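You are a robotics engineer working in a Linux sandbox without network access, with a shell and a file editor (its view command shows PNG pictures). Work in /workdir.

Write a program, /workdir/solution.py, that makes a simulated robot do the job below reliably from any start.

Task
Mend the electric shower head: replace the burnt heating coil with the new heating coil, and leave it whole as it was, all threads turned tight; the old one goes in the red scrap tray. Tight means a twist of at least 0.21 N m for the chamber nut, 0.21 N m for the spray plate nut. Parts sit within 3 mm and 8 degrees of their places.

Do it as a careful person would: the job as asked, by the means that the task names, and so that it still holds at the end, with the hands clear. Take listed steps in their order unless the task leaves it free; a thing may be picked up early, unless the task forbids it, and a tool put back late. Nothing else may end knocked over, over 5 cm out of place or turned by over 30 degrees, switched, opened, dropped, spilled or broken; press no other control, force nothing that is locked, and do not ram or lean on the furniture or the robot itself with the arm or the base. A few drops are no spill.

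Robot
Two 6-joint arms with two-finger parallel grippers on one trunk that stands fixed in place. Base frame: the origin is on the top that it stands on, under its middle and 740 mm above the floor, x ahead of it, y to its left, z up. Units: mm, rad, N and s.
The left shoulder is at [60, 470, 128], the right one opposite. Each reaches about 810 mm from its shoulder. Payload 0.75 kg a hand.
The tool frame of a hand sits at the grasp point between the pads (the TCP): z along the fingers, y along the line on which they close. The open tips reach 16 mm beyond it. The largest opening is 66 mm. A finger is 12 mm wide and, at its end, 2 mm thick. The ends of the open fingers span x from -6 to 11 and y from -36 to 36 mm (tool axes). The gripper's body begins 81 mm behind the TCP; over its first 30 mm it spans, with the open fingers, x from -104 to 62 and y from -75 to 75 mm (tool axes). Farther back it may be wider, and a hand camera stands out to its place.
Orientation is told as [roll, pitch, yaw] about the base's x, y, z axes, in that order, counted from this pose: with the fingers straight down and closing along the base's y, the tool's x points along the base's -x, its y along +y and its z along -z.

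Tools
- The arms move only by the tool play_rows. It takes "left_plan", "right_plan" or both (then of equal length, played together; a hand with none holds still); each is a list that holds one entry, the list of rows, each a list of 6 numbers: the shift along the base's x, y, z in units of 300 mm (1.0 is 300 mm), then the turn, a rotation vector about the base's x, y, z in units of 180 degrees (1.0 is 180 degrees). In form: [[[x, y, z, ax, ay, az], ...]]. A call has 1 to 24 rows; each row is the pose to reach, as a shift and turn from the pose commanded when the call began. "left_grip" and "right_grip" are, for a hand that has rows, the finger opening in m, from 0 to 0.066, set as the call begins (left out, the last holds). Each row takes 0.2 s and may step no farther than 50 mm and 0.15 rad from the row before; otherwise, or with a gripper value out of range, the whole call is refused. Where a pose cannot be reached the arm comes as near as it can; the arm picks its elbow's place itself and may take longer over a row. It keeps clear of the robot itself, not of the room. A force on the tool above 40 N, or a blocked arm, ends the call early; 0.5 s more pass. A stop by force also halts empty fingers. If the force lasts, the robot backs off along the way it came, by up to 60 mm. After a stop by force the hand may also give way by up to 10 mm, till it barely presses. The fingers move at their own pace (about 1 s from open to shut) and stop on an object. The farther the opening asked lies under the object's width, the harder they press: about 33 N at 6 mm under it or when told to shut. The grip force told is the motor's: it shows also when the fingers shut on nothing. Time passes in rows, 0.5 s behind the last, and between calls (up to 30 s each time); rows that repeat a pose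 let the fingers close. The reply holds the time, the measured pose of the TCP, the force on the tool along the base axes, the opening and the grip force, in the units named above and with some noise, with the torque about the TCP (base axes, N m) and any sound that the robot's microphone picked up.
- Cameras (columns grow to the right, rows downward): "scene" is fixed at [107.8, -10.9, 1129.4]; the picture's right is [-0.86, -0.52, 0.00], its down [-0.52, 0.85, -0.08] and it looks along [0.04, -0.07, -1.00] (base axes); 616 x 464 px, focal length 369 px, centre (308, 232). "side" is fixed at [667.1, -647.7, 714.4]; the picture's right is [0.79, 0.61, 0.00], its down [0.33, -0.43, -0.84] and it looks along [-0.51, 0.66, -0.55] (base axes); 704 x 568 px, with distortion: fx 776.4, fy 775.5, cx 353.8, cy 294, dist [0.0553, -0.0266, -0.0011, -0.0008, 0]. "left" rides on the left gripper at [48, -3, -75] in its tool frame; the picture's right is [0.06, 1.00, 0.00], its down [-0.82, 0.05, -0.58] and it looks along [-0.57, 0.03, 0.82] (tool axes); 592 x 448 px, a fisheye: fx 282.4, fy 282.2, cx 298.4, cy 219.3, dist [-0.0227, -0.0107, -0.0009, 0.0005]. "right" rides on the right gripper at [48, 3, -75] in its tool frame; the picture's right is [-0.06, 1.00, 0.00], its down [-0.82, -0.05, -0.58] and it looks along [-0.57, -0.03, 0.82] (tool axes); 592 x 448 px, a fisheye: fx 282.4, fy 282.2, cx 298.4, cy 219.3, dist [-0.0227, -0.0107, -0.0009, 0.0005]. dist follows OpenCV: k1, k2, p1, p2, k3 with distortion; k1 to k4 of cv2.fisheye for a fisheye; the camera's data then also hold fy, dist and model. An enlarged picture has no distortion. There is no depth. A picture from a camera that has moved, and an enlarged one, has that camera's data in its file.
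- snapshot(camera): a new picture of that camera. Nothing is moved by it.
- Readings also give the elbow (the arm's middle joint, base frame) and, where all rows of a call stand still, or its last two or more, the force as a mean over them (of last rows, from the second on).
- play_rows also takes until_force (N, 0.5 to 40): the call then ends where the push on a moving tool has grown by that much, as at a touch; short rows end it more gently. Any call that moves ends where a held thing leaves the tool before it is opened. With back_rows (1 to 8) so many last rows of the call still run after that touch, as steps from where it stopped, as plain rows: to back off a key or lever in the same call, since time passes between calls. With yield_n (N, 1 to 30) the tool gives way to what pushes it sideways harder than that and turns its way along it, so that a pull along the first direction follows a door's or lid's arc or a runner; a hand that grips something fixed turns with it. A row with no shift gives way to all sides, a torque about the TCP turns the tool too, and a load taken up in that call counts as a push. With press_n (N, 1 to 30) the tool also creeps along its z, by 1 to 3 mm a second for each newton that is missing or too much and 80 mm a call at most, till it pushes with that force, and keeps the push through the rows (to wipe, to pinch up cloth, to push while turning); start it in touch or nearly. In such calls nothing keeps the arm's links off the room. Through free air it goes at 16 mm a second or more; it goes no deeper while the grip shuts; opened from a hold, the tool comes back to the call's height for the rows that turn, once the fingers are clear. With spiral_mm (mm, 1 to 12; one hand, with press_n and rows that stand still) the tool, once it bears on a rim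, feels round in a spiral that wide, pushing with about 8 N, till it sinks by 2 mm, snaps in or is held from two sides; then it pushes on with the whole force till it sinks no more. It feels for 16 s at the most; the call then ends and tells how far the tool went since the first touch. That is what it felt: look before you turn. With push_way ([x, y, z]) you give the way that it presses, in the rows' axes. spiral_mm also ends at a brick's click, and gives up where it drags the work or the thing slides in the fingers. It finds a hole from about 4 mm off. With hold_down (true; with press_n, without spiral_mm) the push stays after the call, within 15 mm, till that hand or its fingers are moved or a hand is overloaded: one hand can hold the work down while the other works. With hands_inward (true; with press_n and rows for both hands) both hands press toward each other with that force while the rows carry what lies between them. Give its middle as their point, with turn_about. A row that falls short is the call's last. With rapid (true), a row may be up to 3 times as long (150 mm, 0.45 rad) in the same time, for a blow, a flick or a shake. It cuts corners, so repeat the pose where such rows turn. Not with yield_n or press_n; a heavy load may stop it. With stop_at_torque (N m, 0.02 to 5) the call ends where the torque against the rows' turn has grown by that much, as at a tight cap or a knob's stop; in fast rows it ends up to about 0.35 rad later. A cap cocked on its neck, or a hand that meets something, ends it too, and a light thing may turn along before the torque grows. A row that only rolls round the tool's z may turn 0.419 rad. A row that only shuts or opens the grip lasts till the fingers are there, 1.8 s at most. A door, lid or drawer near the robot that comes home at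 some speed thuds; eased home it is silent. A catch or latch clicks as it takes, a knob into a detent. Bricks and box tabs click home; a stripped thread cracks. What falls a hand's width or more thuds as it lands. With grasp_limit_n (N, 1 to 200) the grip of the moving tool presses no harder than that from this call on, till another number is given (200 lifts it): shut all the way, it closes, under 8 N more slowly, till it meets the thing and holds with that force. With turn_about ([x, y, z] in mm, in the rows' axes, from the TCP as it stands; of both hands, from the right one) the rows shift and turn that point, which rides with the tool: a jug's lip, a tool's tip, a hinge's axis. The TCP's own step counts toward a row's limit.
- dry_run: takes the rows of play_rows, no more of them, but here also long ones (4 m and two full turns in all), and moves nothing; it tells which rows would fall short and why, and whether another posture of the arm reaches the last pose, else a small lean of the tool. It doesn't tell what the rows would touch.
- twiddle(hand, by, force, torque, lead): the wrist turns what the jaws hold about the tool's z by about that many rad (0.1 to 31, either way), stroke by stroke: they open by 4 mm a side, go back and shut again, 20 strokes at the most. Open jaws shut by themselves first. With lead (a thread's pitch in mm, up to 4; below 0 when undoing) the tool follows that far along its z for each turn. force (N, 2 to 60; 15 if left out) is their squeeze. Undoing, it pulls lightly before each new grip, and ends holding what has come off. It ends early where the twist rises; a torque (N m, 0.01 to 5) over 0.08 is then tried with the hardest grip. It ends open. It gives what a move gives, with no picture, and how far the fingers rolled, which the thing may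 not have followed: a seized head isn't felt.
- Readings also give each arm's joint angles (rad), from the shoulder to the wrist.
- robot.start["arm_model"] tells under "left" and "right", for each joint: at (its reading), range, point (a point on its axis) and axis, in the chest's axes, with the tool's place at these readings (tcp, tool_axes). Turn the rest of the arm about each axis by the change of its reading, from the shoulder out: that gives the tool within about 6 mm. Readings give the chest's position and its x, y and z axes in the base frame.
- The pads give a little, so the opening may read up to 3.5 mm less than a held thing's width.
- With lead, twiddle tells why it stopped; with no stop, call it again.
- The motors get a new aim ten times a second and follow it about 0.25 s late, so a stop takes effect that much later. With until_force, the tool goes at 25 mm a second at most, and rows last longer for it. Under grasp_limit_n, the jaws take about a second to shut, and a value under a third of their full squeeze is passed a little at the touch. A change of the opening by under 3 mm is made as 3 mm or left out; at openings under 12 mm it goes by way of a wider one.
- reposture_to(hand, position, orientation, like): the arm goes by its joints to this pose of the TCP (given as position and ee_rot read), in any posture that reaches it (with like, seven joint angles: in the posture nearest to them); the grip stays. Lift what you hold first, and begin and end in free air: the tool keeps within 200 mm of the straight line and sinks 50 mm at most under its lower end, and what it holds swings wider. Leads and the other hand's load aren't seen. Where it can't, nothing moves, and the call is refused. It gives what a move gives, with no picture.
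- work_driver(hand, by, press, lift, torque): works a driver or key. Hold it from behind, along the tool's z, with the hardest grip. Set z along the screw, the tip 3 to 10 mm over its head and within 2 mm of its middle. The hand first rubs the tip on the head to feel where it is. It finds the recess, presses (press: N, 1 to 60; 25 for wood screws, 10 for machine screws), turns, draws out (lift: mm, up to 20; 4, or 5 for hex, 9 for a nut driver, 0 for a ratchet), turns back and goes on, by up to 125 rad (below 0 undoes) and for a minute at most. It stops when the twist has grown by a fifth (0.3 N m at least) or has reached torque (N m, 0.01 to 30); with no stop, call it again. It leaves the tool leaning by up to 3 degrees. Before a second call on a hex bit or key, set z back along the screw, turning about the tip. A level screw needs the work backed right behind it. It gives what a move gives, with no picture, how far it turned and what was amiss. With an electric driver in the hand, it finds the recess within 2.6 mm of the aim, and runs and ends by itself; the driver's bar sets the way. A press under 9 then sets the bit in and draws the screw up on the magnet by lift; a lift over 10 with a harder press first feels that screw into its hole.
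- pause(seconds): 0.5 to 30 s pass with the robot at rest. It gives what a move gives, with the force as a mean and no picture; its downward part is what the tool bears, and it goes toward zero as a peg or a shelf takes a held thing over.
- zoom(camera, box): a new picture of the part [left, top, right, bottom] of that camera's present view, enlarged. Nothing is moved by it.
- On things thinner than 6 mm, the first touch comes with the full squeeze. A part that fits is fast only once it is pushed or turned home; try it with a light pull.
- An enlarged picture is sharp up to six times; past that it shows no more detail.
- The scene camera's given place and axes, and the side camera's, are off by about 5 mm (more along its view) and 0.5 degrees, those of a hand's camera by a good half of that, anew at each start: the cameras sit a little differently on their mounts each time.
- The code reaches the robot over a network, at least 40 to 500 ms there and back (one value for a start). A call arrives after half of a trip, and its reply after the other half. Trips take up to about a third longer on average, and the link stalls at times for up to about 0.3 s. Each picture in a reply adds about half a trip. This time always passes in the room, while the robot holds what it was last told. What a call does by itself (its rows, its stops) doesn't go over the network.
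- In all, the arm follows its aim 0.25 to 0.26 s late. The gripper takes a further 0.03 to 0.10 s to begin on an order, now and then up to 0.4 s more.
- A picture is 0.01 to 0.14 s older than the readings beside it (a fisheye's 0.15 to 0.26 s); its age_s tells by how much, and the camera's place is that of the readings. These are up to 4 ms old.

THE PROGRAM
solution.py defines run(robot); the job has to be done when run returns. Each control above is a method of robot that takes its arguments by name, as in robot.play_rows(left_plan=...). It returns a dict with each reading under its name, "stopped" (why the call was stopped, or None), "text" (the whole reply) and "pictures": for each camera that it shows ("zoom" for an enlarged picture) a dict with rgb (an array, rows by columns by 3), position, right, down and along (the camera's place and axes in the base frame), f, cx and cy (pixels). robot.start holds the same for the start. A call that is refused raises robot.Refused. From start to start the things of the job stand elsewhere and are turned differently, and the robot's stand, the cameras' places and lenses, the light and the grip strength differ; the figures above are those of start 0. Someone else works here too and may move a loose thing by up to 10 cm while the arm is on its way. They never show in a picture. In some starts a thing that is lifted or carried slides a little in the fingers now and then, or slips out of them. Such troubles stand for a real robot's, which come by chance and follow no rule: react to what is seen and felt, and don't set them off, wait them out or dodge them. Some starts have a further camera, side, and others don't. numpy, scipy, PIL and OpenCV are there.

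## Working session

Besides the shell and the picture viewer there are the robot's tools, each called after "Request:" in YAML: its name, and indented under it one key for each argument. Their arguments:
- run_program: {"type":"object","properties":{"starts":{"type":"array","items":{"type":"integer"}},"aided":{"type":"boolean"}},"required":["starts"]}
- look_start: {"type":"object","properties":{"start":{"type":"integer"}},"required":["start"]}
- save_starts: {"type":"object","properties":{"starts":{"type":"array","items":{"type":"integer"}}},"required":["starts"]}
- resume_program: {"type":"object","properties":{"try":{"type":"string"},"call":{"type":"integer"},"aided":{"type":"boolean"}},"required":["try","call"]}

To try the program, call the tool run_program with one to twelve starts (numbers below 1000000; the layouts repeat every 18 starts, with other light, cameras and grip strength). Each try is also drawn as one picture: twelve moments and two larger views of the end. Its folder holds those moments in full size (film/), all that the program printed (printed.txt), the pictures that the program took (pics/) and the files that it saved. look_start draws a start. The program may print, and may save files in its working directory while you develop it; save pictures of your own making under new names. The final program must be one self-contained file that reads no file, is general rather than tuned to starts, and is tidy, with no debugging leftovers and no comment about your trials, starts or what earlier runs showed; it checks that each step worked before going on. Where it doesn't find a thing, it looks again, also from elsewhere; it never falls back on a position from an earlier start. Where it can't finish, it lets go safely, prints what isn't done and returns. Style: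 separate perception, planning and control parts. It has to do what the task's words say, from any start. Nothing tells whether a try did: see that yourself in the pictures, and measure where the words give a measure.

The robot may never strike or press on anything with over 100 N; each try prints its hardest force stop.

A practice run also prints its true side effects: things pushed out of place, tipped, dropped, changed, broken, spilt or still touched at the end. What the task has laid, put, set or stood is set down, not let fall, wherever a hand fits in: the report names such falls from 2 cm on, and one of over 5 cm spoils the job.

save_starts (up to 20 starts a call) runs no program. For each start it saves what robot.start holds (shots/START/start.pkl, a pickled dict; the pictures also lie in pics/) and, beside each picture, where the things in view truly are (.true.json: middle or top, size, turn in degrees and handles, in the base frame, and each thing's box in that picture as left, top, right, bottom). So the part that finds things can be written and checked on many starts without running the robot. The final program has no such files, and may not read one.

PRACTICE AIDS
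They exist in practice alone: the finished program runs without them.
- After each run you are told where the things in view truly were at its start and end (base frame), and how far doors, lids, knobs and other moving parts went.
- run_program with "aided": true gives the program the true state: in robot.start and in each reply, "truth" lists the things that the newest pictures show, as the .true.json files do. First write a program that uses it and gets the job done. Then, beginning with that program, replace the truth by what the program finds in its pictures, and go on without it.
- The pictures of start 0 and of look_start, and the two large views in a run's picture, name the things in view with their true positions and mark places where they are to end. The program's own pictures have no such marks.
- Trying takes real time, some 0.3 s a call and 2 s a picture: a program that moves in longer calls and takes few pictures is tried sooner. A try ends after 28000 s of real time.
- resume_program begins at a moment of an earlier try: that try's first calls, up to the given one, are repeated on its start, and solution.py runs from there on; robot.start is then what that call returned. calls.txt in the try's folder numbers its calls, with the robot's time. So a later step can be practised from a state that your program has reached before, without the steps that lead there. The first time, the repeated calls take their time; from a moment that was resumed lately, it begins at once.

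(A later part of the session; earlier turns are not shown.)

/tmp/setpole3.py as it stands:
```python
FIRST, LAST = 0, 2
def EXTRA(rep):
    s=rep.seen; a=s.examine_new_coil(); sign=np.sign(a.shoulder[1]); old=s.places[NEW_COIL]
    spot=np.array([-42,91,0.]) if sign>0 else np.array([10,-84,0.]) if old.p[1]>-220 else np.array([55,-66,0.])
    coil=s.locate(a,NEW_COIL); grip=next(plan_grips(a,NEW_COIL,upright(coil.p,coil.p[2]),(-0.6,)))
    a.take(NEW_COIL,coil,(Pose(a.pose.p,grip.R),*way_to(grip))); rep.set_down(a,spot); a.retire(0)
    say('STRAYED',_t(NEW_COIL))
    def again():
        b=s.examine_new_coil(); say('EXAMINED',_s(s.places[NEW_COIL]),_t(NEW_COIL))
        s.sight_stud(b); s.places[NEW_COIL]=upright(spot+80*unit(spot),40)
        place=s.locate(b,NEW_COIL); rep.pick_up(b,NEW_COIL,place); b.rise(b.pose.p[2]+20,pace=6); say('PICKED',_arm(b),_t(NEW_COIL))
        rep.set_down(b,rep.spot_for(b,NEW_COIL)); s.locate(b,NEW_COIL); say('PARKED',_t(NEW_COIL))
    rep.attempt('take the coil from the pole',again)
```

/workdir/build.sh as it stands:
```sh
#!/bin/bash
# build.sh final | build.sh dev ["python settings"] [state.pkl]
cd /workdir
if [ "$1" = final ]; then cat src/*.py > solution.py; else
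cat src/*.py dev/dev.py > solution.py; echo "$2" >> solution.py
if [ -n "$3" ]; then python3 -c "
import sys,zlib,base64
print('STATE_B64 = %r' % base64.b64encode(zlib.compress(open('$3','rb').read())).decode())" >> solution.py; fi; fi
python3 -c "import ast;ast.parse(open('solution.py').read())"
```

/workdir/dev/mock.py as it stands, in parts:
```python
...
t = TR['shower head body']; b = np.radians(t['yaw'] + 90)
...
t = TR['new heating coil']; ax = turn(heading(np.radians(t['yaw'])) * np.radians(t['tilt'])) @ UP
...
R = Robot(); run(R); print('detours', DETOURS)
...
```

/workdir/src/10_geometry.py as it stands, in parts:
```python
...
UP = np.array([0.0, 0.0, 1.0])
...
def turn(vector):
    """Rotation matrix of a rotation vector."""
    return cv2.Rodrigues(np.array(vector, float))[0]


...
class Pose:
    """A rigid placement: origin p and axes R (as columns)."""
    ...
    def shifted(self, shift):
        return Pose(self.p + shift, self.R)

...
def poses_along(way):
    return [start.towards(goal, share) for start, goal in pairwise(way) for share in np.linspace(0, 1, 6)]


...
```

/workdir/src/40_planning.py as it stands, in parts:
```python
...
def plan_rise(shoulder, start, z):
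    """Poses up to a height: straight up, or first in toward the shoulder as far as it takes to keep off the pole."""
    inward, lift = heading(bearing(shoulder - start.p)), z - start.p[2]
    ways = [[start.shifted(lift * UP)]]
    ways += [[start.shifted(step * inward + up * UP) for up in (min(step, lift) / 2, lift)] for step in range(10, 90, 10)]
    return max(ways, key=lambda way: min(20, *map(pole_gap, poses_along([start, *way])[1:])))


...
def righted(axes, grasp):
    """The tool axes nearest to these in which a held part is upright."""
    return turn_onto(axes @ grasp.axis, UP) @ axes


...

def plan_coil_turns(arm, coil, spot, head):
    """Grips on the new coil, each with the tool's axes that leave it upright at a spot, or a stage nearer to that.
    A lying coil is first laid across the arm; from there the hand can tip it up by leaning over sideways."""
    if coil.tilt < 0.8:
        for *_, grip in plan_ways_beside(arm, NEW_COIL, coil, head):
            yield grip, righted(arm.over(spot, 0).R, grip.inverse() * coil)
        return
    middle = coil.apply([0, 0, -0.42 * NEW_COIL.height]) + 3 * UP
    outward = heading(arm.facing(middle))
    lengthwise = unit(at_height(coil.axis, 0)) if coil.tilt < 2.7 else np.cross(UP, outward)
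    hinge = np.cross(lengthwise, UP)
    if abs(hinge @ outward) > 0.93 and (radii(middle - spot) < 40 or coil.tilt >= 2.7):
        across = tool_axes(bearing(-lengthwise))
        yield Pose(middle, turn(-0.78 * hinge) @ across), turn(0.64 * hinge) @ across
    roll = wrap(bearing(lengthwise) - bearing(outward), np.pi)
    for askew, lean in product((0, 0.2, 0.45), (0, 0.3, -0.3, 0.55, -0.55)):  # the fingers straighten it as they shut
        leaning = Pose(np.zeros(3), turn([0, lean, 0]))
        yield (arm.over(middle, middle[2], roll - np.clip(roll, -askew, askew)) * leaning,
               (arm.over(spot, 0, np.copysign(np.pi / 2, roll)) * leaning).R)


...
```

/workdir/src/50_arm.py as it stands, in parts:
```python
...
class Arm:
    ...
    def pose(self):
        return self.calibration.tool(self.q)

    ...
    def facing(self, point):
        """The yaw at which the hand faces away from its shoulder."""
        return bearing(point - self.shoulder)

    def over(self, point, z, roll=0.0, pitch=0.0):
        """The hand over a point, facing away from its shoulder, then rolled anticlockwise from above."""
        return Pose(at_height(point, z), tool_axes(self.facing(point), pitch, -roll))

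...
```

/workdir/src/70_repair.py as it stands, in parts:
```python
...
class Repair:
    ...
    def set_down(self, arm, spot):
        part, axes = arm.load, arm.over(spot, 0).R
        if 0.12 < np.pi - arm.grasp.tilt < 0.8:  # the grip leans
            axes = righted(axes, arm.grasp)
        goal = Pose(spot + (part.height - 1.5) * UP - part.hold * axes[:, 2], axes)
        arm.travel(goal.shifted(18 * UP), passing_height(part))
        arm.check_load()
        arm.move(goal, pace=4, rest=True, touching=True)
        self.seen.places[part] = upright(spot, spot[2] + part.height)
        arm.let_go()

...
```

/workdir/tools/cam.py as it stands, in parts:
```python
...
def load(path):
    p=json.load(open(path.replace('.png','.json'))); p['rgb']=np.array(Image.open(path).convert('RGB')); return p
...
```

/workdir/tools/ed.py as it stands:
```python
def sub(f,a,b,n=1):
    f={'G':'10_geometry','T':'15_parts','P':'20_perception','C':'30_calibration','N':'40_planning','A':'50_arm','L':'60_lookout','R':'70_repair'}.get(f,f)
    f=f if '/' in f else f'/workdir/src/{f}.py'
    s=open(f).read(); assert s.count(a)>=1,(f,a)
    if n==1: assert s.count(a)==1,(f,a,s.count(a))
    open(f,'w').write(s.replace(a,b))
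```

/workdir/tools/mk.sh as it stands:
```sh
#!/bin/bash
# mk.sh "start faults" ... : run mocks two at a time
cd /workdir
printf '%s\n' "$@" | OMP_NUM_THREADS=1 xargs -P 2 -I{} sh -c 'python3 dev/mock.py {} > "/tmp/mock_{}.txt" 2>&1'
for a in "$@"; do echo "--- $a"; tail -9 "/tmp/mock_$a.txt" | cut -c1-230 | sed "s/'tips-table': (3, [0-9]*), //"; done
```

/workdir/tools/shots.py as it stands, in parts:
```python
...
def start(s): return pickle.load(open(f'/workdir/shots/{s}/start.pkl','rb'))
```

```bash
cd /workdir; f(){ echo "--- $1"; awk -F'[][ ]' -v a=$2 -v b=$3 '$2>=a && $2<=b' "/tmp/mock/$1/trace.txt" | grep -v "find_part.*)$" | cut -c1-200; }; f 17_coil@360,-42,91 392 404; f 13_coil@200,-20,75 295 305; f 3_coil@66,-70,-60 286 312
```

```text
--- 17_coil@360,-42,91
[393 799s] let_go(R) R@<299.8 -469.7 320.0 y-180 t0.1> w66
[397 808s] find_part(view new coil <-41.7 91.2 40.0 y0 t0.0> 18 4) = <-39.4 90.3 40.0 y0 t0.0>
[399 810s] find_part(view new coil <-41.7 91.2 40.0 y0 t0.0> 18 4) = <-39.6 90.4 40.3 y0 t0.0>
[400 810s] can_reach(L <-41.7 150.0 168.5 y-16 t17.2> <-50.6 93.6 77.6 y-16 t17.2> <-41.5 91.0 47.0 y-16 t17.2>) = True
[400 810s]   (mock) MEETS THE POLE [-45.2 147.6 174.8]
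[401 813s]   <play_rows> ['out of reach'] reach
[403 816s] restate_aim(L) L@<-42.1 149.5 162.8 y141 t1.0> w66
[403 816s] !reach the left hand was stopped: out of reach
[403 816s] >unload(R)
[403 816s] unload
[403 816s] let_go(R) R@<299.8 -469.7 320.0 y-180 t0.1> w66
[403 816s] >unload(L)
[403 816s] unload
[403 816s] let_go(L) L@<-42.1 149.5 162.8 y141 t1.0> w66
--- 13_coil@200,-20,75
[295 630s] reach(L <-20.0 149.9 190.0 y-13 t139.9> <-42.5 79.7 70.0 y-13 t139.9> <-22.4 75.1 45.6 y-13 t139.9>) miss [-0.0 -0.0 -0.1]
[297 632s] clasp(L 32 20) L@<-22.4 75.1 45.5 y-13 t139.9> w31 
[298 634s] free_spot(L 19 [127.5 230.1 63.9] [194.8 -10.3 0.0] .. 80) = [278.0 184.0 0.0]
[298 634s] >set_down(L [278.0 184.0 0.0])
[300 643s]   (mock) OUT OF REACH [280.7 178.9 194.4] [-0.9  0.5  1.1 -0.   2.2  0. ]
[301 644s]   <play_rows> ['out of reach'] set_down
[301 644s]   (mock) MEETS THE POLE [ 95.  112.1 190.3]
[302 647s]   <play_rows> ['out of reach'] set_down
[302 647s] !set_down the left hand was stopped: out of reach
[302 647s] ##### TROUBLE the left hand was stopped: out of reach
[302 647s] >unload(R)
[302 647s] unload
[302 647s] let_go(R) R@<300.0 -469.7 319.9 y-180 t0.1> w66
[302 647s] >unload(L)
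[302 647s] free_spot(L 19 [127.5 230.1 63.9] [194.8 -10.3 0.0] .. 80) = [278.0 184.0 0.0]
[302 647s] >set_down(L [278.0 184.0 0.0])
[304 651s] restate_aim(L) L@<102.3 193.4 191.4 y47 t145.8> w31
[304 651s]   (mock) OUT OF REACH [280.7 178.9 194.4] [-0.9  0.5  1.1 -0.   2.2  0. ]
[305 654s]   <play_rows> ['out of reach'] unload/set_down
--- 3_coil@66,-70,-60
[286 620s] reach(R <-70.1 -150.1 209.0 y19 t139.9> <-89.7 -66.3 69.6 y19 t139.9> <-70.1 -59.7 45.1 y19 t139.9>) miss [0.1 0.0 0.0]
[288 622s] clasp(R 32 20) R@<-70.1 -59.7 45.1 y19 t139.9> w31 
[289 624s] !free_spot there is no free spot on the table
[298 646s] free_spot(R 19 [110.0 -230.1 64.0] [159.1 9.3 0.0] .. 80) = [2.0 -184.0 0.0]
[298 646s] >set_down(R [2.0 -184.0 0.0])
[299 651s]   (mock) MEETS THE POLE [  -2.3 -178.1  193.8]
[300 653s]   <play_rows> ['out of reach'] set_down
[302 659s] restate_aim(R) R@<304.8 -469.4 319.7 y-180 t0.3> w31
[302 659s] !set_down the right hand was stopped: out of reach
[302 659s] ##### TROUBLE the right hand was stopped: out of reach
[302 659s] >unload(L)
[302 659s] unload
[302 659s] let_go(L) L@<300.0 469.8 319.8 y180 t0.1> w66
[302 659s] >unload(R)
[302 659s] free_spot(R 19 [110.0 -230.1 64.0] [159.1 9.3 0.0] .. 80) = [2.0 -184.0 0.0]
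[302 659s] >set_down(R [2.0 -184.0 0.0])
[303 664s]   (mock) MEETS THE POLE [  -1.2 -185.7  212.7]
[304 666s]   <play_rows> ['out of reach'] unload/set_down
[306 672s] restate_aim(R) R@<304.7 -469.8 319.6 y180 t0.2> w31
[306 672s] !set_down the right hand was stopped: out of reach
```

```bash
cd /workdir; python3 - <<'E'
exec(open('/workdir/tools/ed.py').read())
sub('N','''    ways = [[start.shifted(lift * UP)]]
    ways += [[start.shifted(step * inward + up * UP) for up in (min(step, lift) / 2, lift)] for step in range(10, 90, 10)]
    return max(ways, key=lambda way: min(20, *map(pole_gap, poses_along([start, *way])[1:])))
''','''    detours = ([start.shifted(step * inward + up * UP) for up in (min(step, lift) / 2, lift)]
               for step in range(10, 90, 10))
    return max([[start.shifted(lift * UP)], *detours],
               key=lambda way: min(20, *map(pole_gap, poses_along([start, *way])[1:])))
''')
sub('N','''def plan_coil_turns(arm, coil, spot, head):
''','''def plan_put(arm, spot):
    """The tool pose that stands the held part on a spot. A grip that leans does so sideways, away from the pole."""
    part, axes = arm.load, arm.over(spot, 0).R
    if 0.12 < np.pi - arm.grasp.tilt < 0.8:
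        axes = min((righted(arm.over(spot, 0, roll).R, arm.grasp) for roll in (1.6, -1.6)), key=lambda R: R[0, 2])
    return Pose(spot + (part.height - 1.5) * UP - part.hold * axes[:, 2], axes)


def plan_coil_turns(arm, coil, spot, head):
''')
sub('R','''        part, axes = arm.load, arm.over(spot, 0).R
        if 0.12 < np.pi - arm.grasp.tilt < 0.8:  # the grip leans
            axes = righted(axes, arm.grasp)
        goal = Pose(spot + (part.height - 1.5) * UP - part.hold * axes[:, 2], axes)
''','''        part, goal = arm.load, plan_put(arm, spot)
''')
E
awk 'length>120' src/*; tools/mk.sh  "13 coil@66,-42,91" "13 coil@66,-60,70" "13 coil@200,-20,75" "1 coil@66,-50,-80" "3 coil@66,-70,-60" "3 coil@200,-40,-70" "4 coil@200,30,-70" "7 coil@200,-75,60" "7 coil@66,-100,40" "9 coil@200,10,-75" "0 coil@200,20,75" "15 coil@200,-20,-75" | grep -v "is tight" | sed "s/('carry'[^)]*)\(, \)\?//g" | cut -c1-200
```

```text
--- 13 coil@66,-42,91
While trying to fit the new coil: the left hand can't reach [-33. 123. 189.]
The shower head is mended.
detours [('rise', 287, 30), ('rise', 318, 20), 332, ]
13 calls 616 t 1233 home miss 1 on 6 off ['burnt coil'] tight [0.35, 0.35]
    {'hand-pole': (10, 324), 'hand-hand': (9, 448), 'hand-head': (7, 352)}
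--- 13 coil@66,-60,70
While trying to fit the new coil: the left hand can't reach [-44. 126. 189.]
While trying to fit the new coil: the left hand can't reach [279. 185. 189.]
The shower head is mended.
detours [278, ('rise', 286, 30), ('rise', 329, 10), ('rise', 330, 20), ('rise', 361, 20), ]
13 calls 657 t 1314 home miss 0 on 6 off ['burnt coil'] tight [0.35, 0.35]
    {'hand-pole': (5, 375), 'hand-hand': (9, 489), 'hand-head': (13, 394)}
--- 13 coil@200,-20,75
While trying to fit the new coil: the left hand can't reach [-13. 118. 189.]
The shower head is mended.
detours [('rise', 298, 40), ]
13 calls 627 t 1254 home miss 1 on 6 off ['burnt coil'] tight [0.35, 0.35]
    {'hand-pole': (8, 293), 'hand-hand': (9, 459), 'hand-head': (7, 363)}
--- 1 coil@66,-50,-80
The shower head is mended.
detours [('rise', 289, 10), ('rise', 290, 30), ]
1 calls 602 t 1237 home miss 1 on 6 off ['burnt coil'] tight [0.35, 0.35]
    {'hand-pole': (10, 282), 'hand-hand': (7, 414), 'hand-head': (8, 337)}
--- 3 coil@66,-70,-60
The shower head is mended.
detours [82, 277, 281, ('rise', 289, 20), ]
3 calls 602 t 1237 home miss 0 on 6 off ['burnt coil'] tight [0.35, 0.35]
    {'hand-pole': (10, 79), 'hand-hand': (7, 413), 'hand-head': (8, 336)}
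--- 3 coil@200,-40,-70
The shower head is mended.
detours [('rise', 301, 30), ]
3 calls 614 t 1261 home miss 0 on 6 off ['burnt coil'] tight [0.35, 0.35]
    {'hand-pole': (9, 296), 'hand-hand': (7, 425), 'hand-head': (8, 348), 'load-parked': (14, 153)}
--- 4 coil@200,30,-70
The shower head is mended.
detours []
4 calls 625 t 1262 home miss 1 on 6 off ['burnt coil'] tight [0.35, 0.35]
    {'hand-pole': (14, 318), 'hand-hand': (7, 436), 'hand-head': (8, 360)}
--- 7 coil@200,-75,60
While trying to fit the new coil: the left hand can't reach [-25. 218. 189.]
While trying to fit the new coil: the left hand can't reach [-24. 218. 189.]
The shower head is mended.
detours [286, 290, ('rise', 298, 20), 328, 332, ('rise', 341, 30), 373, 377, ('rise', 386, 20), ]
7 calls 670 t 1346 home miss 0 on 6 off ['burnt coil'] tight [0.35, 0.35]
    {'hand-pole': (6, 382), 'hand-hand': (9, 503), 'hand-head': (7, 407)}
--- 7 coil@66,-100,40
The shower head is mended.
detours [80, 276, 280, ('rise', 288, 80), 289, ]
7 calls 591 t 1208 home miss 1 on 6 off ['burnt coil'] tight [0.35, 0.35]
    {'hand-pole': (5, 288), 'hand-hand': (9, 424), 'hand-head': (7, 328)}
--- 9 coil@200,10,-75
The shower head is mended.
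detours [('rise', 299, 10), ]
9 calls 613 t 1250 home miss 0 on 6 off ['burnt coil'] tight [0.35, 0.35]
    {'hand-pole': (9, 300), 'hand-hand': (9, 424), 'hand-head': (8, 348), 'hand-parked': (8, 88)}
--- 0 coil@200,20,75
The shower head is mended.
detours []
0 calls 601 t 1210 home miss 0 on 6 off ['burnt coil'] tight [0.35, 0.35]
    {'hand-pole': (10, 296), 'hand-hand': (9, 434), 'hand-head': (7, 338)}
--- 15 coil@200,-20,-75
While trying to fit the new coil: the right hand can't reach [  -8. -161.  189.]
The shower head is mended.
detours [('rise', 298, 20), ('rise', 299, 20), ('rise', 344, 10), ]
15 calls 629 t 1260 home miss 0 on 6 off ['burnt coil'] tight [0.35, 0.35]
    {'hand-pole': (7, 298), 'hand-hand': (8, 441), 'hand-head': (8, 365)}
```

```bash
cd /workdir; python3 - <<'E'
exec(open('/workdir/tools/ed.py').read())
sub('N','''    """The tool pose that stands the held part on a spot. A grip that leans does so sideways, away from the pole."""
''','''    """The tool pose that stands the held part on a spot. A hand that leans keeps its stance, and only swings."""
''')
sub('N','''        axes = min((righted(arm.over(spot, 0, roll).R, arm.grasp) for roll in (1.6, -1.6)), key=lambda R: R[0, 2])
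''','''        axes = turn(UP * (arm.facing(spot) - arm.facing(arm.pose.p))) @ righted(arm.pose.R, arm.grasp)
''')
E
awk 'length>120' src/*; tools/mk.sh  "13 coil@66,-42,91" "13 coil@66,-60,70" "13 coil@200,-20,75" "1 coil@66,-50,-80" "3 coil@66,-70,-60" "3 coil@200,-40,-70" "4 coil@200,30,-70" "7 coil@200,-75,60" "7 coil@66,-100,40" "9 coil@200,10,-75" "0 coil@200,20,75" "15 coil@200,-20,-75" | grep -v "is tight" | sed "s/('carry'[^)]*)\(, \)\?//g" | cut -c1-200
```

```text
--- 13 coil@66,-42,91
The shower head is mended.
detours [('rise', 287, 30), ]
13 calls 589 t 1191 home miss 1 on 6 off ['burnt coil'] tight [0.35, 0.35]
    {'hand-pole': (11, 282), 'hand-hand': (9, 421), 'hand-head': (7, 325)}
--- 13 coil@66,-60,70
The shower head is mended.
detours [278, ('rise', 286, 30), ]
13 calls 588 t 1191 home miss 1 on 6 off ['burnt coil'] tight [0.35, 0.35]
    {'hand-pole': (10, 78), 'hand-hand': (9, 420), 'hand-head': (7, 324)}
--- 13 coil@200,-20,75
The shower head is mended.
detours [('rise', 298, 40), ]
13 calls 600 t 1214 home miss 1 on 6 off ['burnt coil'] tight [0.35, 0.35]
    {'hand-pole': (8, 293), 'hand-hand': (9, 432), 'hand-head': (7, 336)}
--- 1 coil@66,-50,-80
The shower head is mended.
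detours [('rise', 289, 10), ('rise', 290, 30), ]
1 calls 602 t 1235 home miss 1 on 6 off ['burnt coil'] tight [0.35, 0.35]
    {'hand-pole': (10, 282), 'hand-hand': (7, 414), 'hand-head': (8, 337)}
--- 3 coil@66,-70,-60
MEETS THE POLE 299 fit the new coil
While trying to fit the new coil: the right hand was stopped: out of reach
MEETS THE POLE 303 fit the new coil
The shower head is mended.
detours [82, 277, 281, ('rise', 289, 20), ]
3 calls 727 t 1455 home miss 0 on 6 off ['burnt coil'] tight [0.35, 0.35]
    {'hand-pole': (2, 299), 'hand-hand': (7, 538), 'hand-head': (8, 461), 'tips-parked': (9, 366), 'load-parked': (11, 366)}
--- 3 coil@200,-40,-70
MEETS THE POLE 311 fit the new coil
While trying to fit the new coil: the right hand was stopped: out of reach
MEETS THE POLE 315 fit the new coil
The shower head is mended.
detours [('rise', 301, 30), ]
3 calls 739 t 1480 home miss 0 on 6 off ['burnt coil'] tight [0.35, 0.35]
    {'hand-pole': (2, 311), 'hand-hand': (7, 550), 'hand-head': (8, 473), 'tips-parked': (9, 378), 'load-parked': (11, 378)}
--- 4 coil@200,30,-70
The shower head is mended.
detours []
4 calls 624 t 1258 home miss 1 on 6 off ['burnt coil'] tight [0.35, 0.35]
    {'hand-pole': (14, 318), 'hand-hand': (7, 435), 'hand-head': (8, 359)}
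--- 7 coil@200,-75,60
The shower head is mended.
detours [286, 290, ('rise', 298, 20), ]
7 calls 600 t 1223 home miss 1 on 6 off ['burnt coil'] tight [0.35, 0.35]
    {'hand-pole': (8, 281), 'hand-hand': (9, 433), 'hand-head': (7, 337)}
--- 7 coil@66,-100,40
The shower head is mended.
detours [80, 276, 280, ('rise', 288, 80), ]
7 calls 588 t 1199 home miss 1 on 6 off ['burnt coil'] tight [0.35, 0.35]
    {'hand-pole': (5, 288), 'hand-hand': (8, 421), 'hand-head': (12, 325)}
--- 9 coil@200,10,-75
The shower head is mended.
detours [('rise', 299, 10), ]
9 calls 612 t 1246 home miss 0 on 6 off ['burnt coil'] tight [0.35, 0.35]
    {'hand-pole': (9, 300), 'hand-hand': (9, 423), 'hand-head': (8, 347), 'hand-parked': (8, 88)}
--- 0 coil@200,20,75
The shower head is mended.
detours []
0 calls 601 t 1208 home miss 0 on 6 off ['burnt coil'] tight [0.35, 0.35]
    {'hand-pole': (10, 296), 'hand-hand': (9, 434), 'hand-head': (7, 338)}
--- 15 coil@200,-20,-75
The shower head is mended.
detours [('rise', 298, 20), ('rise', 299, 20), ]
15 calls 603 t 1226 home miss 1 on 6 off ['burnt coil'] tight [0.35, 0.35]
    {'hand-pole': (7, 298), 'hand-hand': (8, 415), 'hand-head': (8, 339)}
```

```bash
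cd /workdir; sed 's/np.array(\[55,-66,0.\])/np.array([-40,-88,0.])/' /tmp/setpole3.py > /tmp/setpole4.py; ./build.sh dev "$(cat /tmp/setpole4.py)"
```

```text
(no output)
```

Request:
run_program:
  starts: [49,50]
  aided: true

```text
start 49: the program ran to its end; ended at 273 s after 143 calls; force stops 0; side effects: none; picture: runs/046_start49/film.png
truly, at the start (base frame, mm): shower head body middle [190.0, 9.0, 64.0], turned 128.0 degrees; spreader bowl middle [208.0, 23.0, 74.0], turned 128.0 degrees; spray plate middle [208.0, 23.0, 103.0], turned 128.0 degrees; new heating coil middle [208.0, 249.0, 29.0], turned 141.0 degrees; spray plate nut middle [208.0, 23.0, 123.0], turned 128.0 degrees; scrap tray top [9.0, 274.0, 4.0], turned 83.0 degrees; spare coil board middle [237.0, 283.0, 5.0], turned 74.0 degrees; red scrap tray middle [9.0, 274.0, 13.0], turned 83.0 degrees
truly, at the end (base frame, mm): shower head body middle [194.0, 14.0, 64.0], turned 16.0 degrees; spreader bowl middle [201.0, -8.0, 74.0], turned 16.0 degrees; spray plate middle [201.0, -8.0, 103.0], turned 16.0 degrees; new heating coil middle [-38.0, 94.0, 20.0], turned 91.0 degrees; spray plate nut middle [201.0, -8.0, 123.0], turned 16.0 degrees; scrap tray top [9.0, 274.0, 4.0], turned 83.0 degrees; spare coil board middle [237.0, 283.0, 5.0], turned 74.0 degrees
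While trying to take the coil from the pole: something is in the left hand's way
The shower head is mended.

start 50: the program ran to its end; ended at 616 s after 349 calls; force stops 1, the hardest at 40 N; side effects: none; picture: runs/046_start50/film.png
truly, at the start (base frame, mm): shower head body middle [74.0, 142.0, 64.0], turned -99.0 degrees; spreader bowl middle [52.0, 145.0, 74.0], turned -99.0 degrees; spray plate middle [52.0, 145.0, 103.0], turned -99.0 degrees; new heating coil middle [84.0, -239.0, 25.0], turned 96.0 degrees; spray plate nut middle [52.0, 145.0, 123.0], turned -99.0 degrees; scrap tray top [232.0, -218.0, 4.0], turned -85.0 degrees; shower head leaflet middle [414.0, 16.0, 133.0], turned -94.0 degrees; red scrap tray middle [232.0, -218.0, 13.0], turned -85.0 degrees
truly, at the end (base frame, mm): shower head body middle [156.0, -11.0, 64.0], turned 169.0 degrees; spreader bowl middle [161.0, 12.0, 74.0], turned 169.0 degrees; spray plate middle [161.0, 12.0, 103.0], turned 169.0 degrees; new heating coil middle [113.0, -247.0, 17.0], turned 55.0 degrees; spray plate nut middle [161.0, 12.0, 123.0], turned 169.0 degrees; scrap tray top [232.0, -218.0, 4.0], turned -85.0 degrees; red scrap tray middle [232.0, -218.0, 13.0], turned -85.0 degrees
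While trying to extra: the right hand has missed its grip
While trying to extra: the right hand was stopped: stopped in row 2 (right hand): the force on the tool passed its limit at 40 N (the readings are from after the stop); the commanded pose is now the measured one
While trying to extra: the right hand has missed its grip
While trying to extra: the right hand has missed its grip
While trying to extra: the right hand has missed its grip
While trying to extra: the new coil isn't to be seen
While trying to fetch the new coil: it is nowhere to be seen
While trying to extra: the new coil isn't to be seen
While trying to fetch the new coil: it is nowhere to be seen
Not done: extra
```

```bash
cd /workdir; sed -n '/STRAYED/,$p' runs/046_start49/trace.txt | grep -v "find_part([^=]*$" | cut -c1-300; echo; sed -n '/98 extra/,$p' runs/046_start50/trace.txt | grep -v "find_part([^=]*$\|unload\|let_go" | cut -c1-230 | head -50
```

```text
[99 186s] STRAYED {new -38 92 0-40 y93 t0}
[99 186s] let_go(R) R@<300.4 -469.9 319.5 y180 t0.1> w66
[106 200s] fit_coil((view,view) [-42.0 91.0 20.0]) = <-44.8 89.9 39.5 y0 t0.8> {new -38 92 0-40 y93 t0}
[106 200s] EXAMINED <-44.8 89.9 39.5 y0 t0.8> {new -38 92 0-40 y93 t0}
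[109 206s] find_part(view spray plate <194.1 -10.2 116.0 y0 t0.0> 12) = <193.9 -13.0 116.0 y15 t0.2> {plate 201 -8 90-116 y16 t0}
[109 206s] find_tip(view [193.9 -13.0 128.0]) {body 200 -8 0-128 y106 t0}
[126 227s] find_part(view new coil <-30.5 85.7 40.0 y0 t0.0> 55.0 4 0.005) = <-45.2 90.7 39.9 y-0 t0.2> {new -38 92 0-40 y93 t0}
[129 235s] find_part(view new coil <-45.2 90.7 39.9 y0 t0.0> 18 4) = <-44.5 90.8 39.7 y0 t0.1> {new -38 92 0-40 y93 t0}
[131 238s] find_part(view new coil <-45.2 90.7 39.9 y0 t0.0> 18 4) = <-44.9 90.8 39.8 y0 t0.1> {new -38 92 0-40 y93 t0}
[132 238s] can_reach(L <-45.1 150.0 166.7 y-17 t17.2> <-55.9 94.2 77.1 y-17 t17.2> <-46.9 91.4 46.5 y-17 t17.2>) = True
[140 260s] !reach something is in the left hand's way
[140 260s] >unload(R)
[140 260s] unload
[140 260s] let_go(R) R@<300.4 -469.9 319.5 y180 t0.1> w66
[140 260s] >unload(L)
[140 260s] unload
[140 260s] let_go(L) L@<-51.5 93.2 45.3 y-16 t17.2> w66
[143 273s] end cpu 16

[69 112s] ===== 98 extra
[73 122s] find_places(view new coil [150.0 0.0 0.0] 420.0) = ([76.5 -245.5 20.0],[493.9 -157.4 20.0]) {new 84 -239 -1-52 y96 t23}
[75 125s] find_places(view new coil [150.0 0.0 0.0] 420.0) = () {new 84 -239 -1-52 y96 t23}
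[77 128s] find_places(view new coil [150.0 0.0 0.0] 420.0) = () {new 84 -239 -1-52 y96 t23}
[79 130s] find_places(view new coil [150.0 0.0 0.0] 420.0) = () {new 84 -239 -1-52 y96 t23}
[82 139s] find_places(view new coil [150.0 0.0 0.0] 420.0) = ([81.2 -240.6 20.0]) {new 84 -239 -1-52 y96 t23}
[89 150s] fit_coil((view,view) [81.2 -240.6 20.0]) = <85.1 -248.1 44.1 y1 t23.4> {new 84 -239 -1-52 y96 t23}
[91 152s] find_part(view new coil <85.1 -248.1 44.1 y0 t0.0> 18 4) = <83.9 -249.0 49.7 y0 t0.3> {new 84 -239 -1-52 y96 t23}
[94 161s] reach(R <85.4 -247.4 94.9 y-96 t145.6> <81.5 -270.9 81.9 y-96 t145.6> <83.5 -252.9 55.5 y-96 t145.6>) miss [0.1 0.2 -0.4]
[96 166s] !clasp the right hand has missed its grip
[96 166s] ##### TROUBLE the right hand has missed its grip
[100 178s] ===== 98 extra
[107 191s] fit_coil((view,view) [83.9 -248.9 29.7]) = <85.6 -247.8 44.1 y1 t22.3> {new 85 -239 -1-52 y97 t21}
[109 193s] find_part(view new coil <85.6 -247.8 44.1 y0 t0.0> 18 4) = <84.1 -248.5 49.6 y-0 t0.3> {new 85 -239 -1-52 y97 t21}
[111 200s] reach(R <84.9 -247.4 94.3 y-96 t145.6> <81.7 -270.4 81.8 y-96 t145.6> <83.7 -252.4 55.4 y-96 t145.6>) miss [0.1 -0.2 -1.2]
[113 206s] clasp(R 32 20) R@<84.0 -252.4 54.3 y-96 t146.1> w31 {body 160 12 0-128 y-101 t0}
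[113 206s] >set_down(R [-40.0 -88.0 0.0])
[114 207s]   <play_rows> stopped in row 2 (right hand): the force on the tool passed its limit at 40 N (the readings are from after the stop) set_down
[114 207s] !set_down the right hand was stopped: stopped in row 2 (right hand): the force on the tool passed its limit at 40 N (the readings are from after the stop); the commanded pose is now the measured one
[114 207s] ##### TROUBLE the right hand was stopped: stopped in row 2 (right hand): the force on the tool passed its limit at 40 N (the readings are from after the stop); the commanded pose is now the measured one
[114 207s] free_spot(R 19 [110.0 -230.1 64.0] [158.0 10.3 0.0] .. 80) = [334.0 -324.0 0.0]
[114 207s] >set_down(R [334.0 -324.0 0.0])
[116 211s] restate_aim(R) R@<84.6 -250.5 195.6 y-96 t144.7> w31
[120 222s] set_down R@<331.9 -325.9 43.4 y-152 t146.2> w66
[122 229s] ===== 98 extra
[129 240s] fit_coil((view,view) [334.0 -324.0 20.0]) {new 84 -237 -2-53 y95 t23}
[132 246s] find_places(view new coil [150.0 0.0 0.0] 420.0) = ([75.5 -244.3 20.0],[493.9 -157.4 20.0]) {new 84 -237 -2-53 y95 t23}
[134 249s] find_places(view new coil [150.0 0.0 0.0] 420.0) = () {new 84 -237 -2-53 y95 t23}
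[136 252s] find_places(view new coil [150.0 0.0 0.0] 420.0) = () {new 84 -237 -2-53 y95 t23}
[138 255s] find_places(view new coil [150.0 0.0 0.0] 420.0) = () {new 84 -237 -2-53 y95 t23}
[141 263s] find_places(view new coil [150.0 0.0 0.0] 420.0) = ([80.8 -239.1 20.0]) {new 84 -237 -2-53 y95 t23}
[148 275s] fit_coil((view,view) [80.8 -239.1 20.0]) = <84.8 -246.6 43.6 y2 t23.8> {new 84 -237 -2-53 y95 t23}
[150 277s] find_part(view new coil <84.8 -246.6 43.6 y0 t0.0> 18 4) = <83.7 -247.2 49.8 y0 t0.3> {new 84 -237 -2-53 y95 t23}
[152 279s] find_part(view new coil <84.8 -246.6 43.6 y0 t0.0> 18 4) = <87.3 -245.6 50.3 y0 t0.3> {new 84 -237 -2-53 y95 t23}
[155 288s] reach(R <83.5 -246.3 94.4 y-97 t145.6> <84.7 -267.5 82.5 y-97 t145.6> <86.9 -249.6 56.1 y-97 t145.6>) miss [0.2 0.2 0.6]
[157 292s] !clasp the right hand has missed its grip
[157 292s] ##### TROUBLE the right hand has missed its grip
[161 304s] ===== 98 extra
[168 316s] fit_coil((view,view) [87.3 -245.6 30.3]) = <86.3 -246.5 43.9 y1 t21.4> {new 86 -238 -1-51 y100 t21}
[170 319s] find_part(view new coil <86.3 -246.5 43.9 y0 t0.0> 18 4) = <84.8 -247.5 49.9 y-0 t0.3> {new 86 -238 -1-51 y100 t21}
[172 321s] find_part(view new coil <86.3 -246.5 43.9 y0 t0.0> 18 4) = <89.3 -246.3 51.6 y0 t0.2> {new 86 -238 -1-51 y100 t21}
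[175 330s] reach(R <84.4 -247.2 94.8 y-97 t145.6> <86.4 -268.2 83.8 y-97 t145.6> <88.8 -250.3 57.4 y-97 t145.6>) miss [-0.1 -0.0 0.4]
[177 334s] !clasp the right hand has missed its grip
[177 334s] ##### TROUBLE the right hand has missed its grip
[181 346s] ===== 98 extra
[188 359s] fit_coil((view,view) [89.2 -246.3 31.6]) = <87.0 -246.6 44.3 y1 t21.0> {new 86 -238 -1-51 y99 t20}
[190 361s] find_part(view new coil <87.0 -246.6 44.3 y0 t0.0> 18 4) = <85.8 -247.9 50.1 y-0 t0.2> {new 86 -238 -1-51 y99 t20}
[195 372s] reach(R <86.7 -246.1 97.1 y-97 t145.6> <83.2 -269.8 82.3 y-97 t145.6> <85.3 -251.8 55.8 y-97 t145.6>) miss [-0.6 0.4 0.3]
[197 376s] !clasp the right hand has missed its grip
[197 376s] ##### TROUBLE the right hand has missed its grip
```

View /workdir/runs/046_start49/film.png

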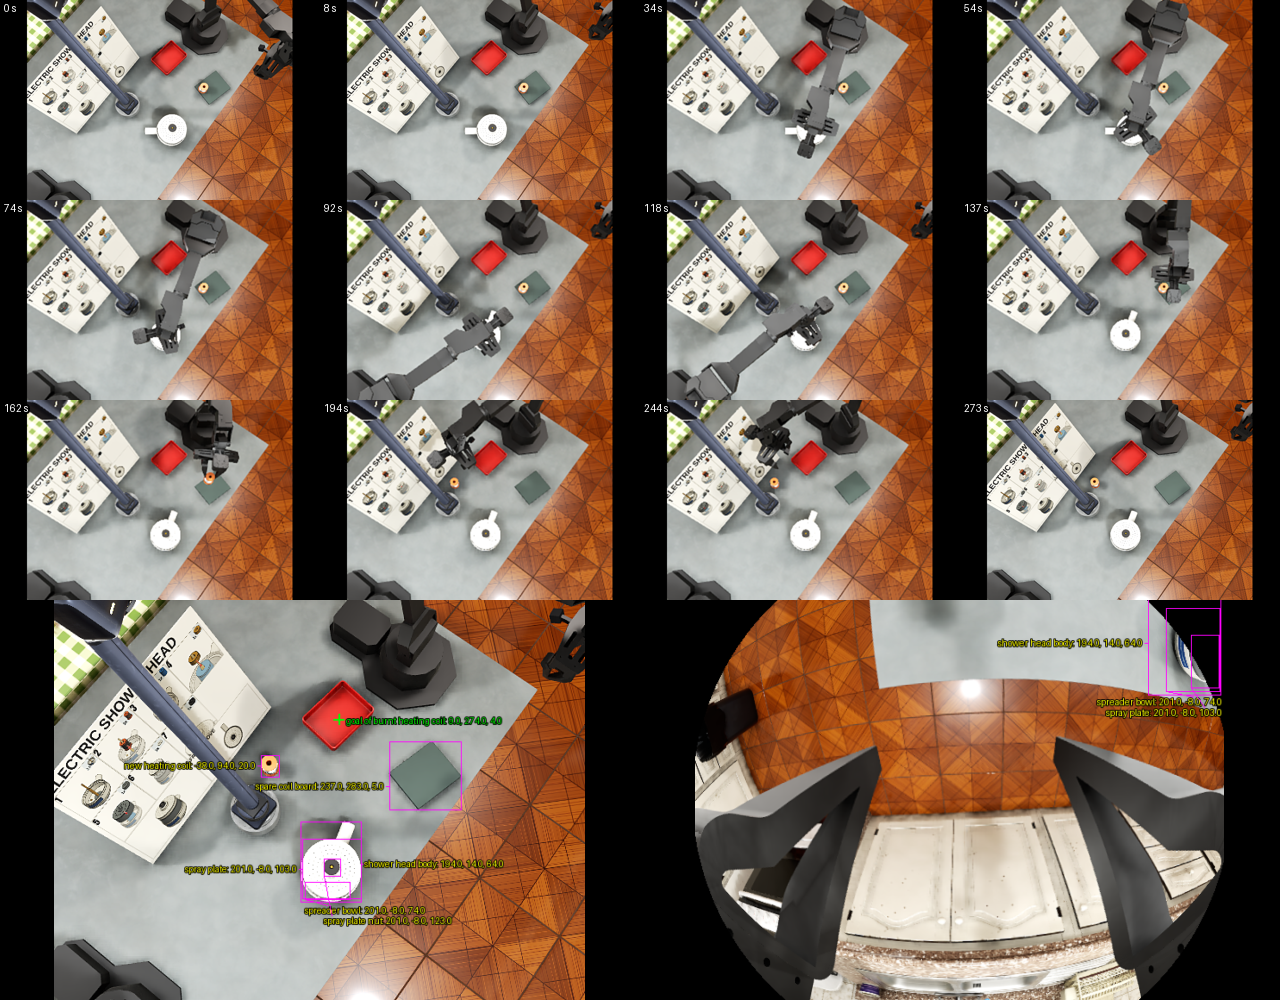

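```bash
cd /workdir; python3 - <<'E'
import pickle,numpy as np
np.set_printoptions(suppress=True,precision=1,linewidth=200)
for run,a,b in (('046_start49',131,143),('045_start49',145,155)):
  L=pickle.load(open(f'/workdir/runs/{run}/log.pkl','rb'))['log']
  for n,name,args,rep in L[a:b]:
    pl=args.get('left_plan')
    print(n,name,len(pl[0]) if pl else '', np.array(pl[0][-1])*[300,300,300,180,180,180] if pl else '', rep.get('left_position'),rep.get('left_ee_rot'),rep.get('left_force'),rep.get('left_joint angles'),rep.get('stopped'))
E
```

```text
132 dry_run 9 [  -2.2  -64.8 -123.2   28.4  -18.5 -153.2] None None None None None
133 play_rows 24 [  -3.1   -1.3    8.3   23.3  -17.4 -130.5] [-43.4, 140.5, 167.6] [0.117, 0.32, -3.028] [-4.3, -8.0, 1.6] [2.063, 0.016, 0.0, 1.794, -0.333, 1.426, -0.92] None
134 play_rows 24 [  -2.3  -59.3 -126.9    5.    -3.   -21.9] [-43.1, 79.7, 49.5] [0.04, 0.354, 2.847] [-0.1, -1.3, 5.9] [2.002, 0.298, 0.0, 1.834, -0.414, 1.054, -1.227] None
135 play_rows 2 [0. 0. 0. 0. 0. 0.] [-43.0, 79.8, 49.3] [0.04, 0.354, 2.848] [0.7, -1.2, 6.2] [2.002, 0.3, 0.0, 1.836, -0.414, 1.054, -1.225] None
136 play_rows 5 [-4.2  3.4 -1.2 -0.  -0.   0. ] [-44.6, 82.6, 47.8] [0.04, 0.354, 2.859] [1.2, -3.1, 7.6] [2.009, 0.298, 0.0, 1.843, -0.414, 1.052, -1.208] None
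137 play_rows 5 [-1.   0.3 -0.7 -0.  -0.   0. ] [-44.6, 82.6, 47.6] [0.042, 0.353, 2.859] [2.6, -0.3, 8.4] [2.009, 0.298, 0.0, 1.843, -0.414, 1.051, -1.208] None
138 play_rows 5 [-1.2  0.1  0.4 -0.   0.  -0. ] [-44.6, 82.6, 47.6] [0.042, 0.353, 2.859] [4.7, 0.7, 7.2] [2.009, 0.3, 0.0, 1.843, -0.414, 1.051, -1.208] None
139 play_rows 5 [-1.   0.3 -0.   0.   0.  -0. ] [-44.6, 82.6, 47.6] [0.042, 0.353, 2.859] [3.7, 0.1, 7.9] [2.009, 0.3, 0.0, 1.843, -0.414, 1.051, -1.208] None
140 play_rows 5 [-0.4  0.2 -0.2 -0.   0.   0. ] [-50.3, 84.6, 46.2] [0.042, 0.353, 2.859] [1.9, -1.2, 4.9] [2.023, 0.302, 0.0, 1.843, -0.412, 1.051, -1.194] None
141 play_rows 14 [  7.5  17.6 154.4  -1.7   0.2   1.6] [-46.1, 104.4, 187.6] [0.036, 0.364, 2.866] [-0.5, -1.2, -5.2] [2.042, 0.084, 0.0, 1.648, -0.368, 1.456, -1.332] None
142 play_rows 24 [210.3 142.  120.8 -21.2  18.7 128.1] [163.0, 247.9, 317.1] [0.07, -0.019, -1.129] [-2.4, 4.6, -3.0] [1.194, -0.347, 0.0, 1.627, -0.073, 1.847, 0.044] None
143 play_rows 19 [143.3 233.3   0.    0.    0.   66.9] [305.6, 477.0, 317.9] [0.066, -0.019, 0.035] [-4.7, -0.1, -4.3] [0.026, -0.344, 0.0, 1.621, -0.07, 1.848, 0.042] None
146 dry_run 9 [  20.6  -50.7 -112.2   14.2  -20.2  -92.9] None None None None None
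147 play_rows 24 [  4.4 -26.  -42.6  13.7 -20.9 -92. ] [-57.8, 100.6, 114.5] [0.047, 0.353, 2.864] [-1.7, -0.5, 3.3] [2.059, 0.168, 0.0, 1.787, -0.377, 1.239, -1.236] None
148 play_rows 13 [ 13.3 -19.4 -65.    0.3   0.3  -0.4] [-41.6, 79.5, 50.4] [0.042, 0.347, 2.859] [1.8, -0.7, 7.0] [1.995, 0.298, 0.0, 1.833, -0.405, 1.056, -1.229] None
149 play_rows 5 [-5.1 -0.7 -0.6  0.   0.  -0. ] [-42.2, 80.1, 46.8] [0.035, 0.347, 2.862] [4.4, 4.7, 3.0] [1.998, 0.307, 0.0, 1.831, -0.403, 1.056, -1.22] None
150 play_rows 5 [-1.9  1.   0.6  0.   0.  -0. ] [-46.4, 81.4, 46.1] [0.035, 0.347, 2.862] [4.6, 4.0, 2.5] [2.007, 0.311, 0.0, 1.829, -0.403, 1.059, -1.21] None
151 play_rows 5 [ 4.3  1.3  3.4 -0.  -0.   0. ] [-45.9, 82.3, 45.6] [0.03, 0.347, 2.855] [-1.7, -4.8, -1.9] [2.007, 0.311, 0.0, 1.833, -0.403, 1.059, -1.216] None
152 play_rows 5 [ 0.3 -4.3  0.3 -0.  -0.   0. ] [-45.8, 82.1, 46.5] [0.026, 0.349, 2.85] [1.5, 7.4, -1.0] [2.007, 0.311, 0.0, 1.829, -0.403, 1.065, -1.222] None
153 play_rows 5 [ 1.7 -1.3 -0.1 -0.  -0.   0. ] [-43.9, 80.7, 47.2] [0.026, 0.349, 2.85] [2.8, 5.5, 0.1] [2.002, 0.311, 0.0, 1.826, -0.403, 1.065, -1.229] None
154 play_rows 1 [0. 0. 0. 0. 0. 0.] [-43.0, 80.0, 47.2] [0.024, 0.349, 2.848] [2.6, 4.8, 0.6] [2.0, 0.311, 0.0, 1.826, -0.403, 1.065, -1.234] None
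155 play_rows 2 [0. 0. 0. 0. 0. 0.] [-43.1, 79.9, 47.3] [0.024, 0.349, 2.848] [1.1, 4.5, 0.3] [2.0, 0.311, 0.0, 1.824, -0.403, 1.065, -1.234] None
```

```bash
cd /workdir; ./build.sh final; awk 'length>120' solution.py; grep -n "truth\|pickle\|open(" solution.py; python3 - <<'E'
import ast,re,collections
s=open('/workdir/solution.py').read(); t=ast.parse(s)
names=[n.name for n in ast.walk(t) if isinstance(n,(ast.FunctionDef,ast.ClassDef))]
for n in t.body:
    if isinstance(n,ast.Assign):
        names+=[x.id for tg in n.targets for x in ast.walk(tg) if isinstance(x,ast.Name)]
    if isinstance(n,(ast.Import,ast.ImportFrom)): names+=[a.asname or a.name for a in n.names]
print('unused:',[n for n in set(names) if len(re.findall(r'\b'+n+r'\b',s))<2 and not n.startswith('__')])
E
cp solution.py old/solution_047.py; rm -rf old/src_047; cp -r src old/src_047; tools/mk.sh 0 2 5 9 14 17 | grep "calls\|While\|Not done\|MEETS" | cut -c1-150; wc -l solution.py
```

```text
unused: ['run']
0 calls 571 t 1141 home miss 1 on 6 off ['burnt coil'] tight [0.35, 0.35]
2 calls 656 t 1319 home miss 1 on 6 off ['burnt coil'] tight [0.35, 0.35]
5 calls 581 t 1176 home miss 0 on 6 off ['burnt coil'] tight [0.35, 0.35]
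9 calls 575 t 1161 home miss 0 on 6 off ['burnt coil'] tight [0.35, 0.35]
14 calls 595 t 1210 home miss 0 on 6 off ['burnt coil'] tight [0.35, 0.35]
17 calls 653 t 1319 home miss 0 on 6 off ['burnt coil'] tight [0.35, 0.35]
1994 solution.py
```

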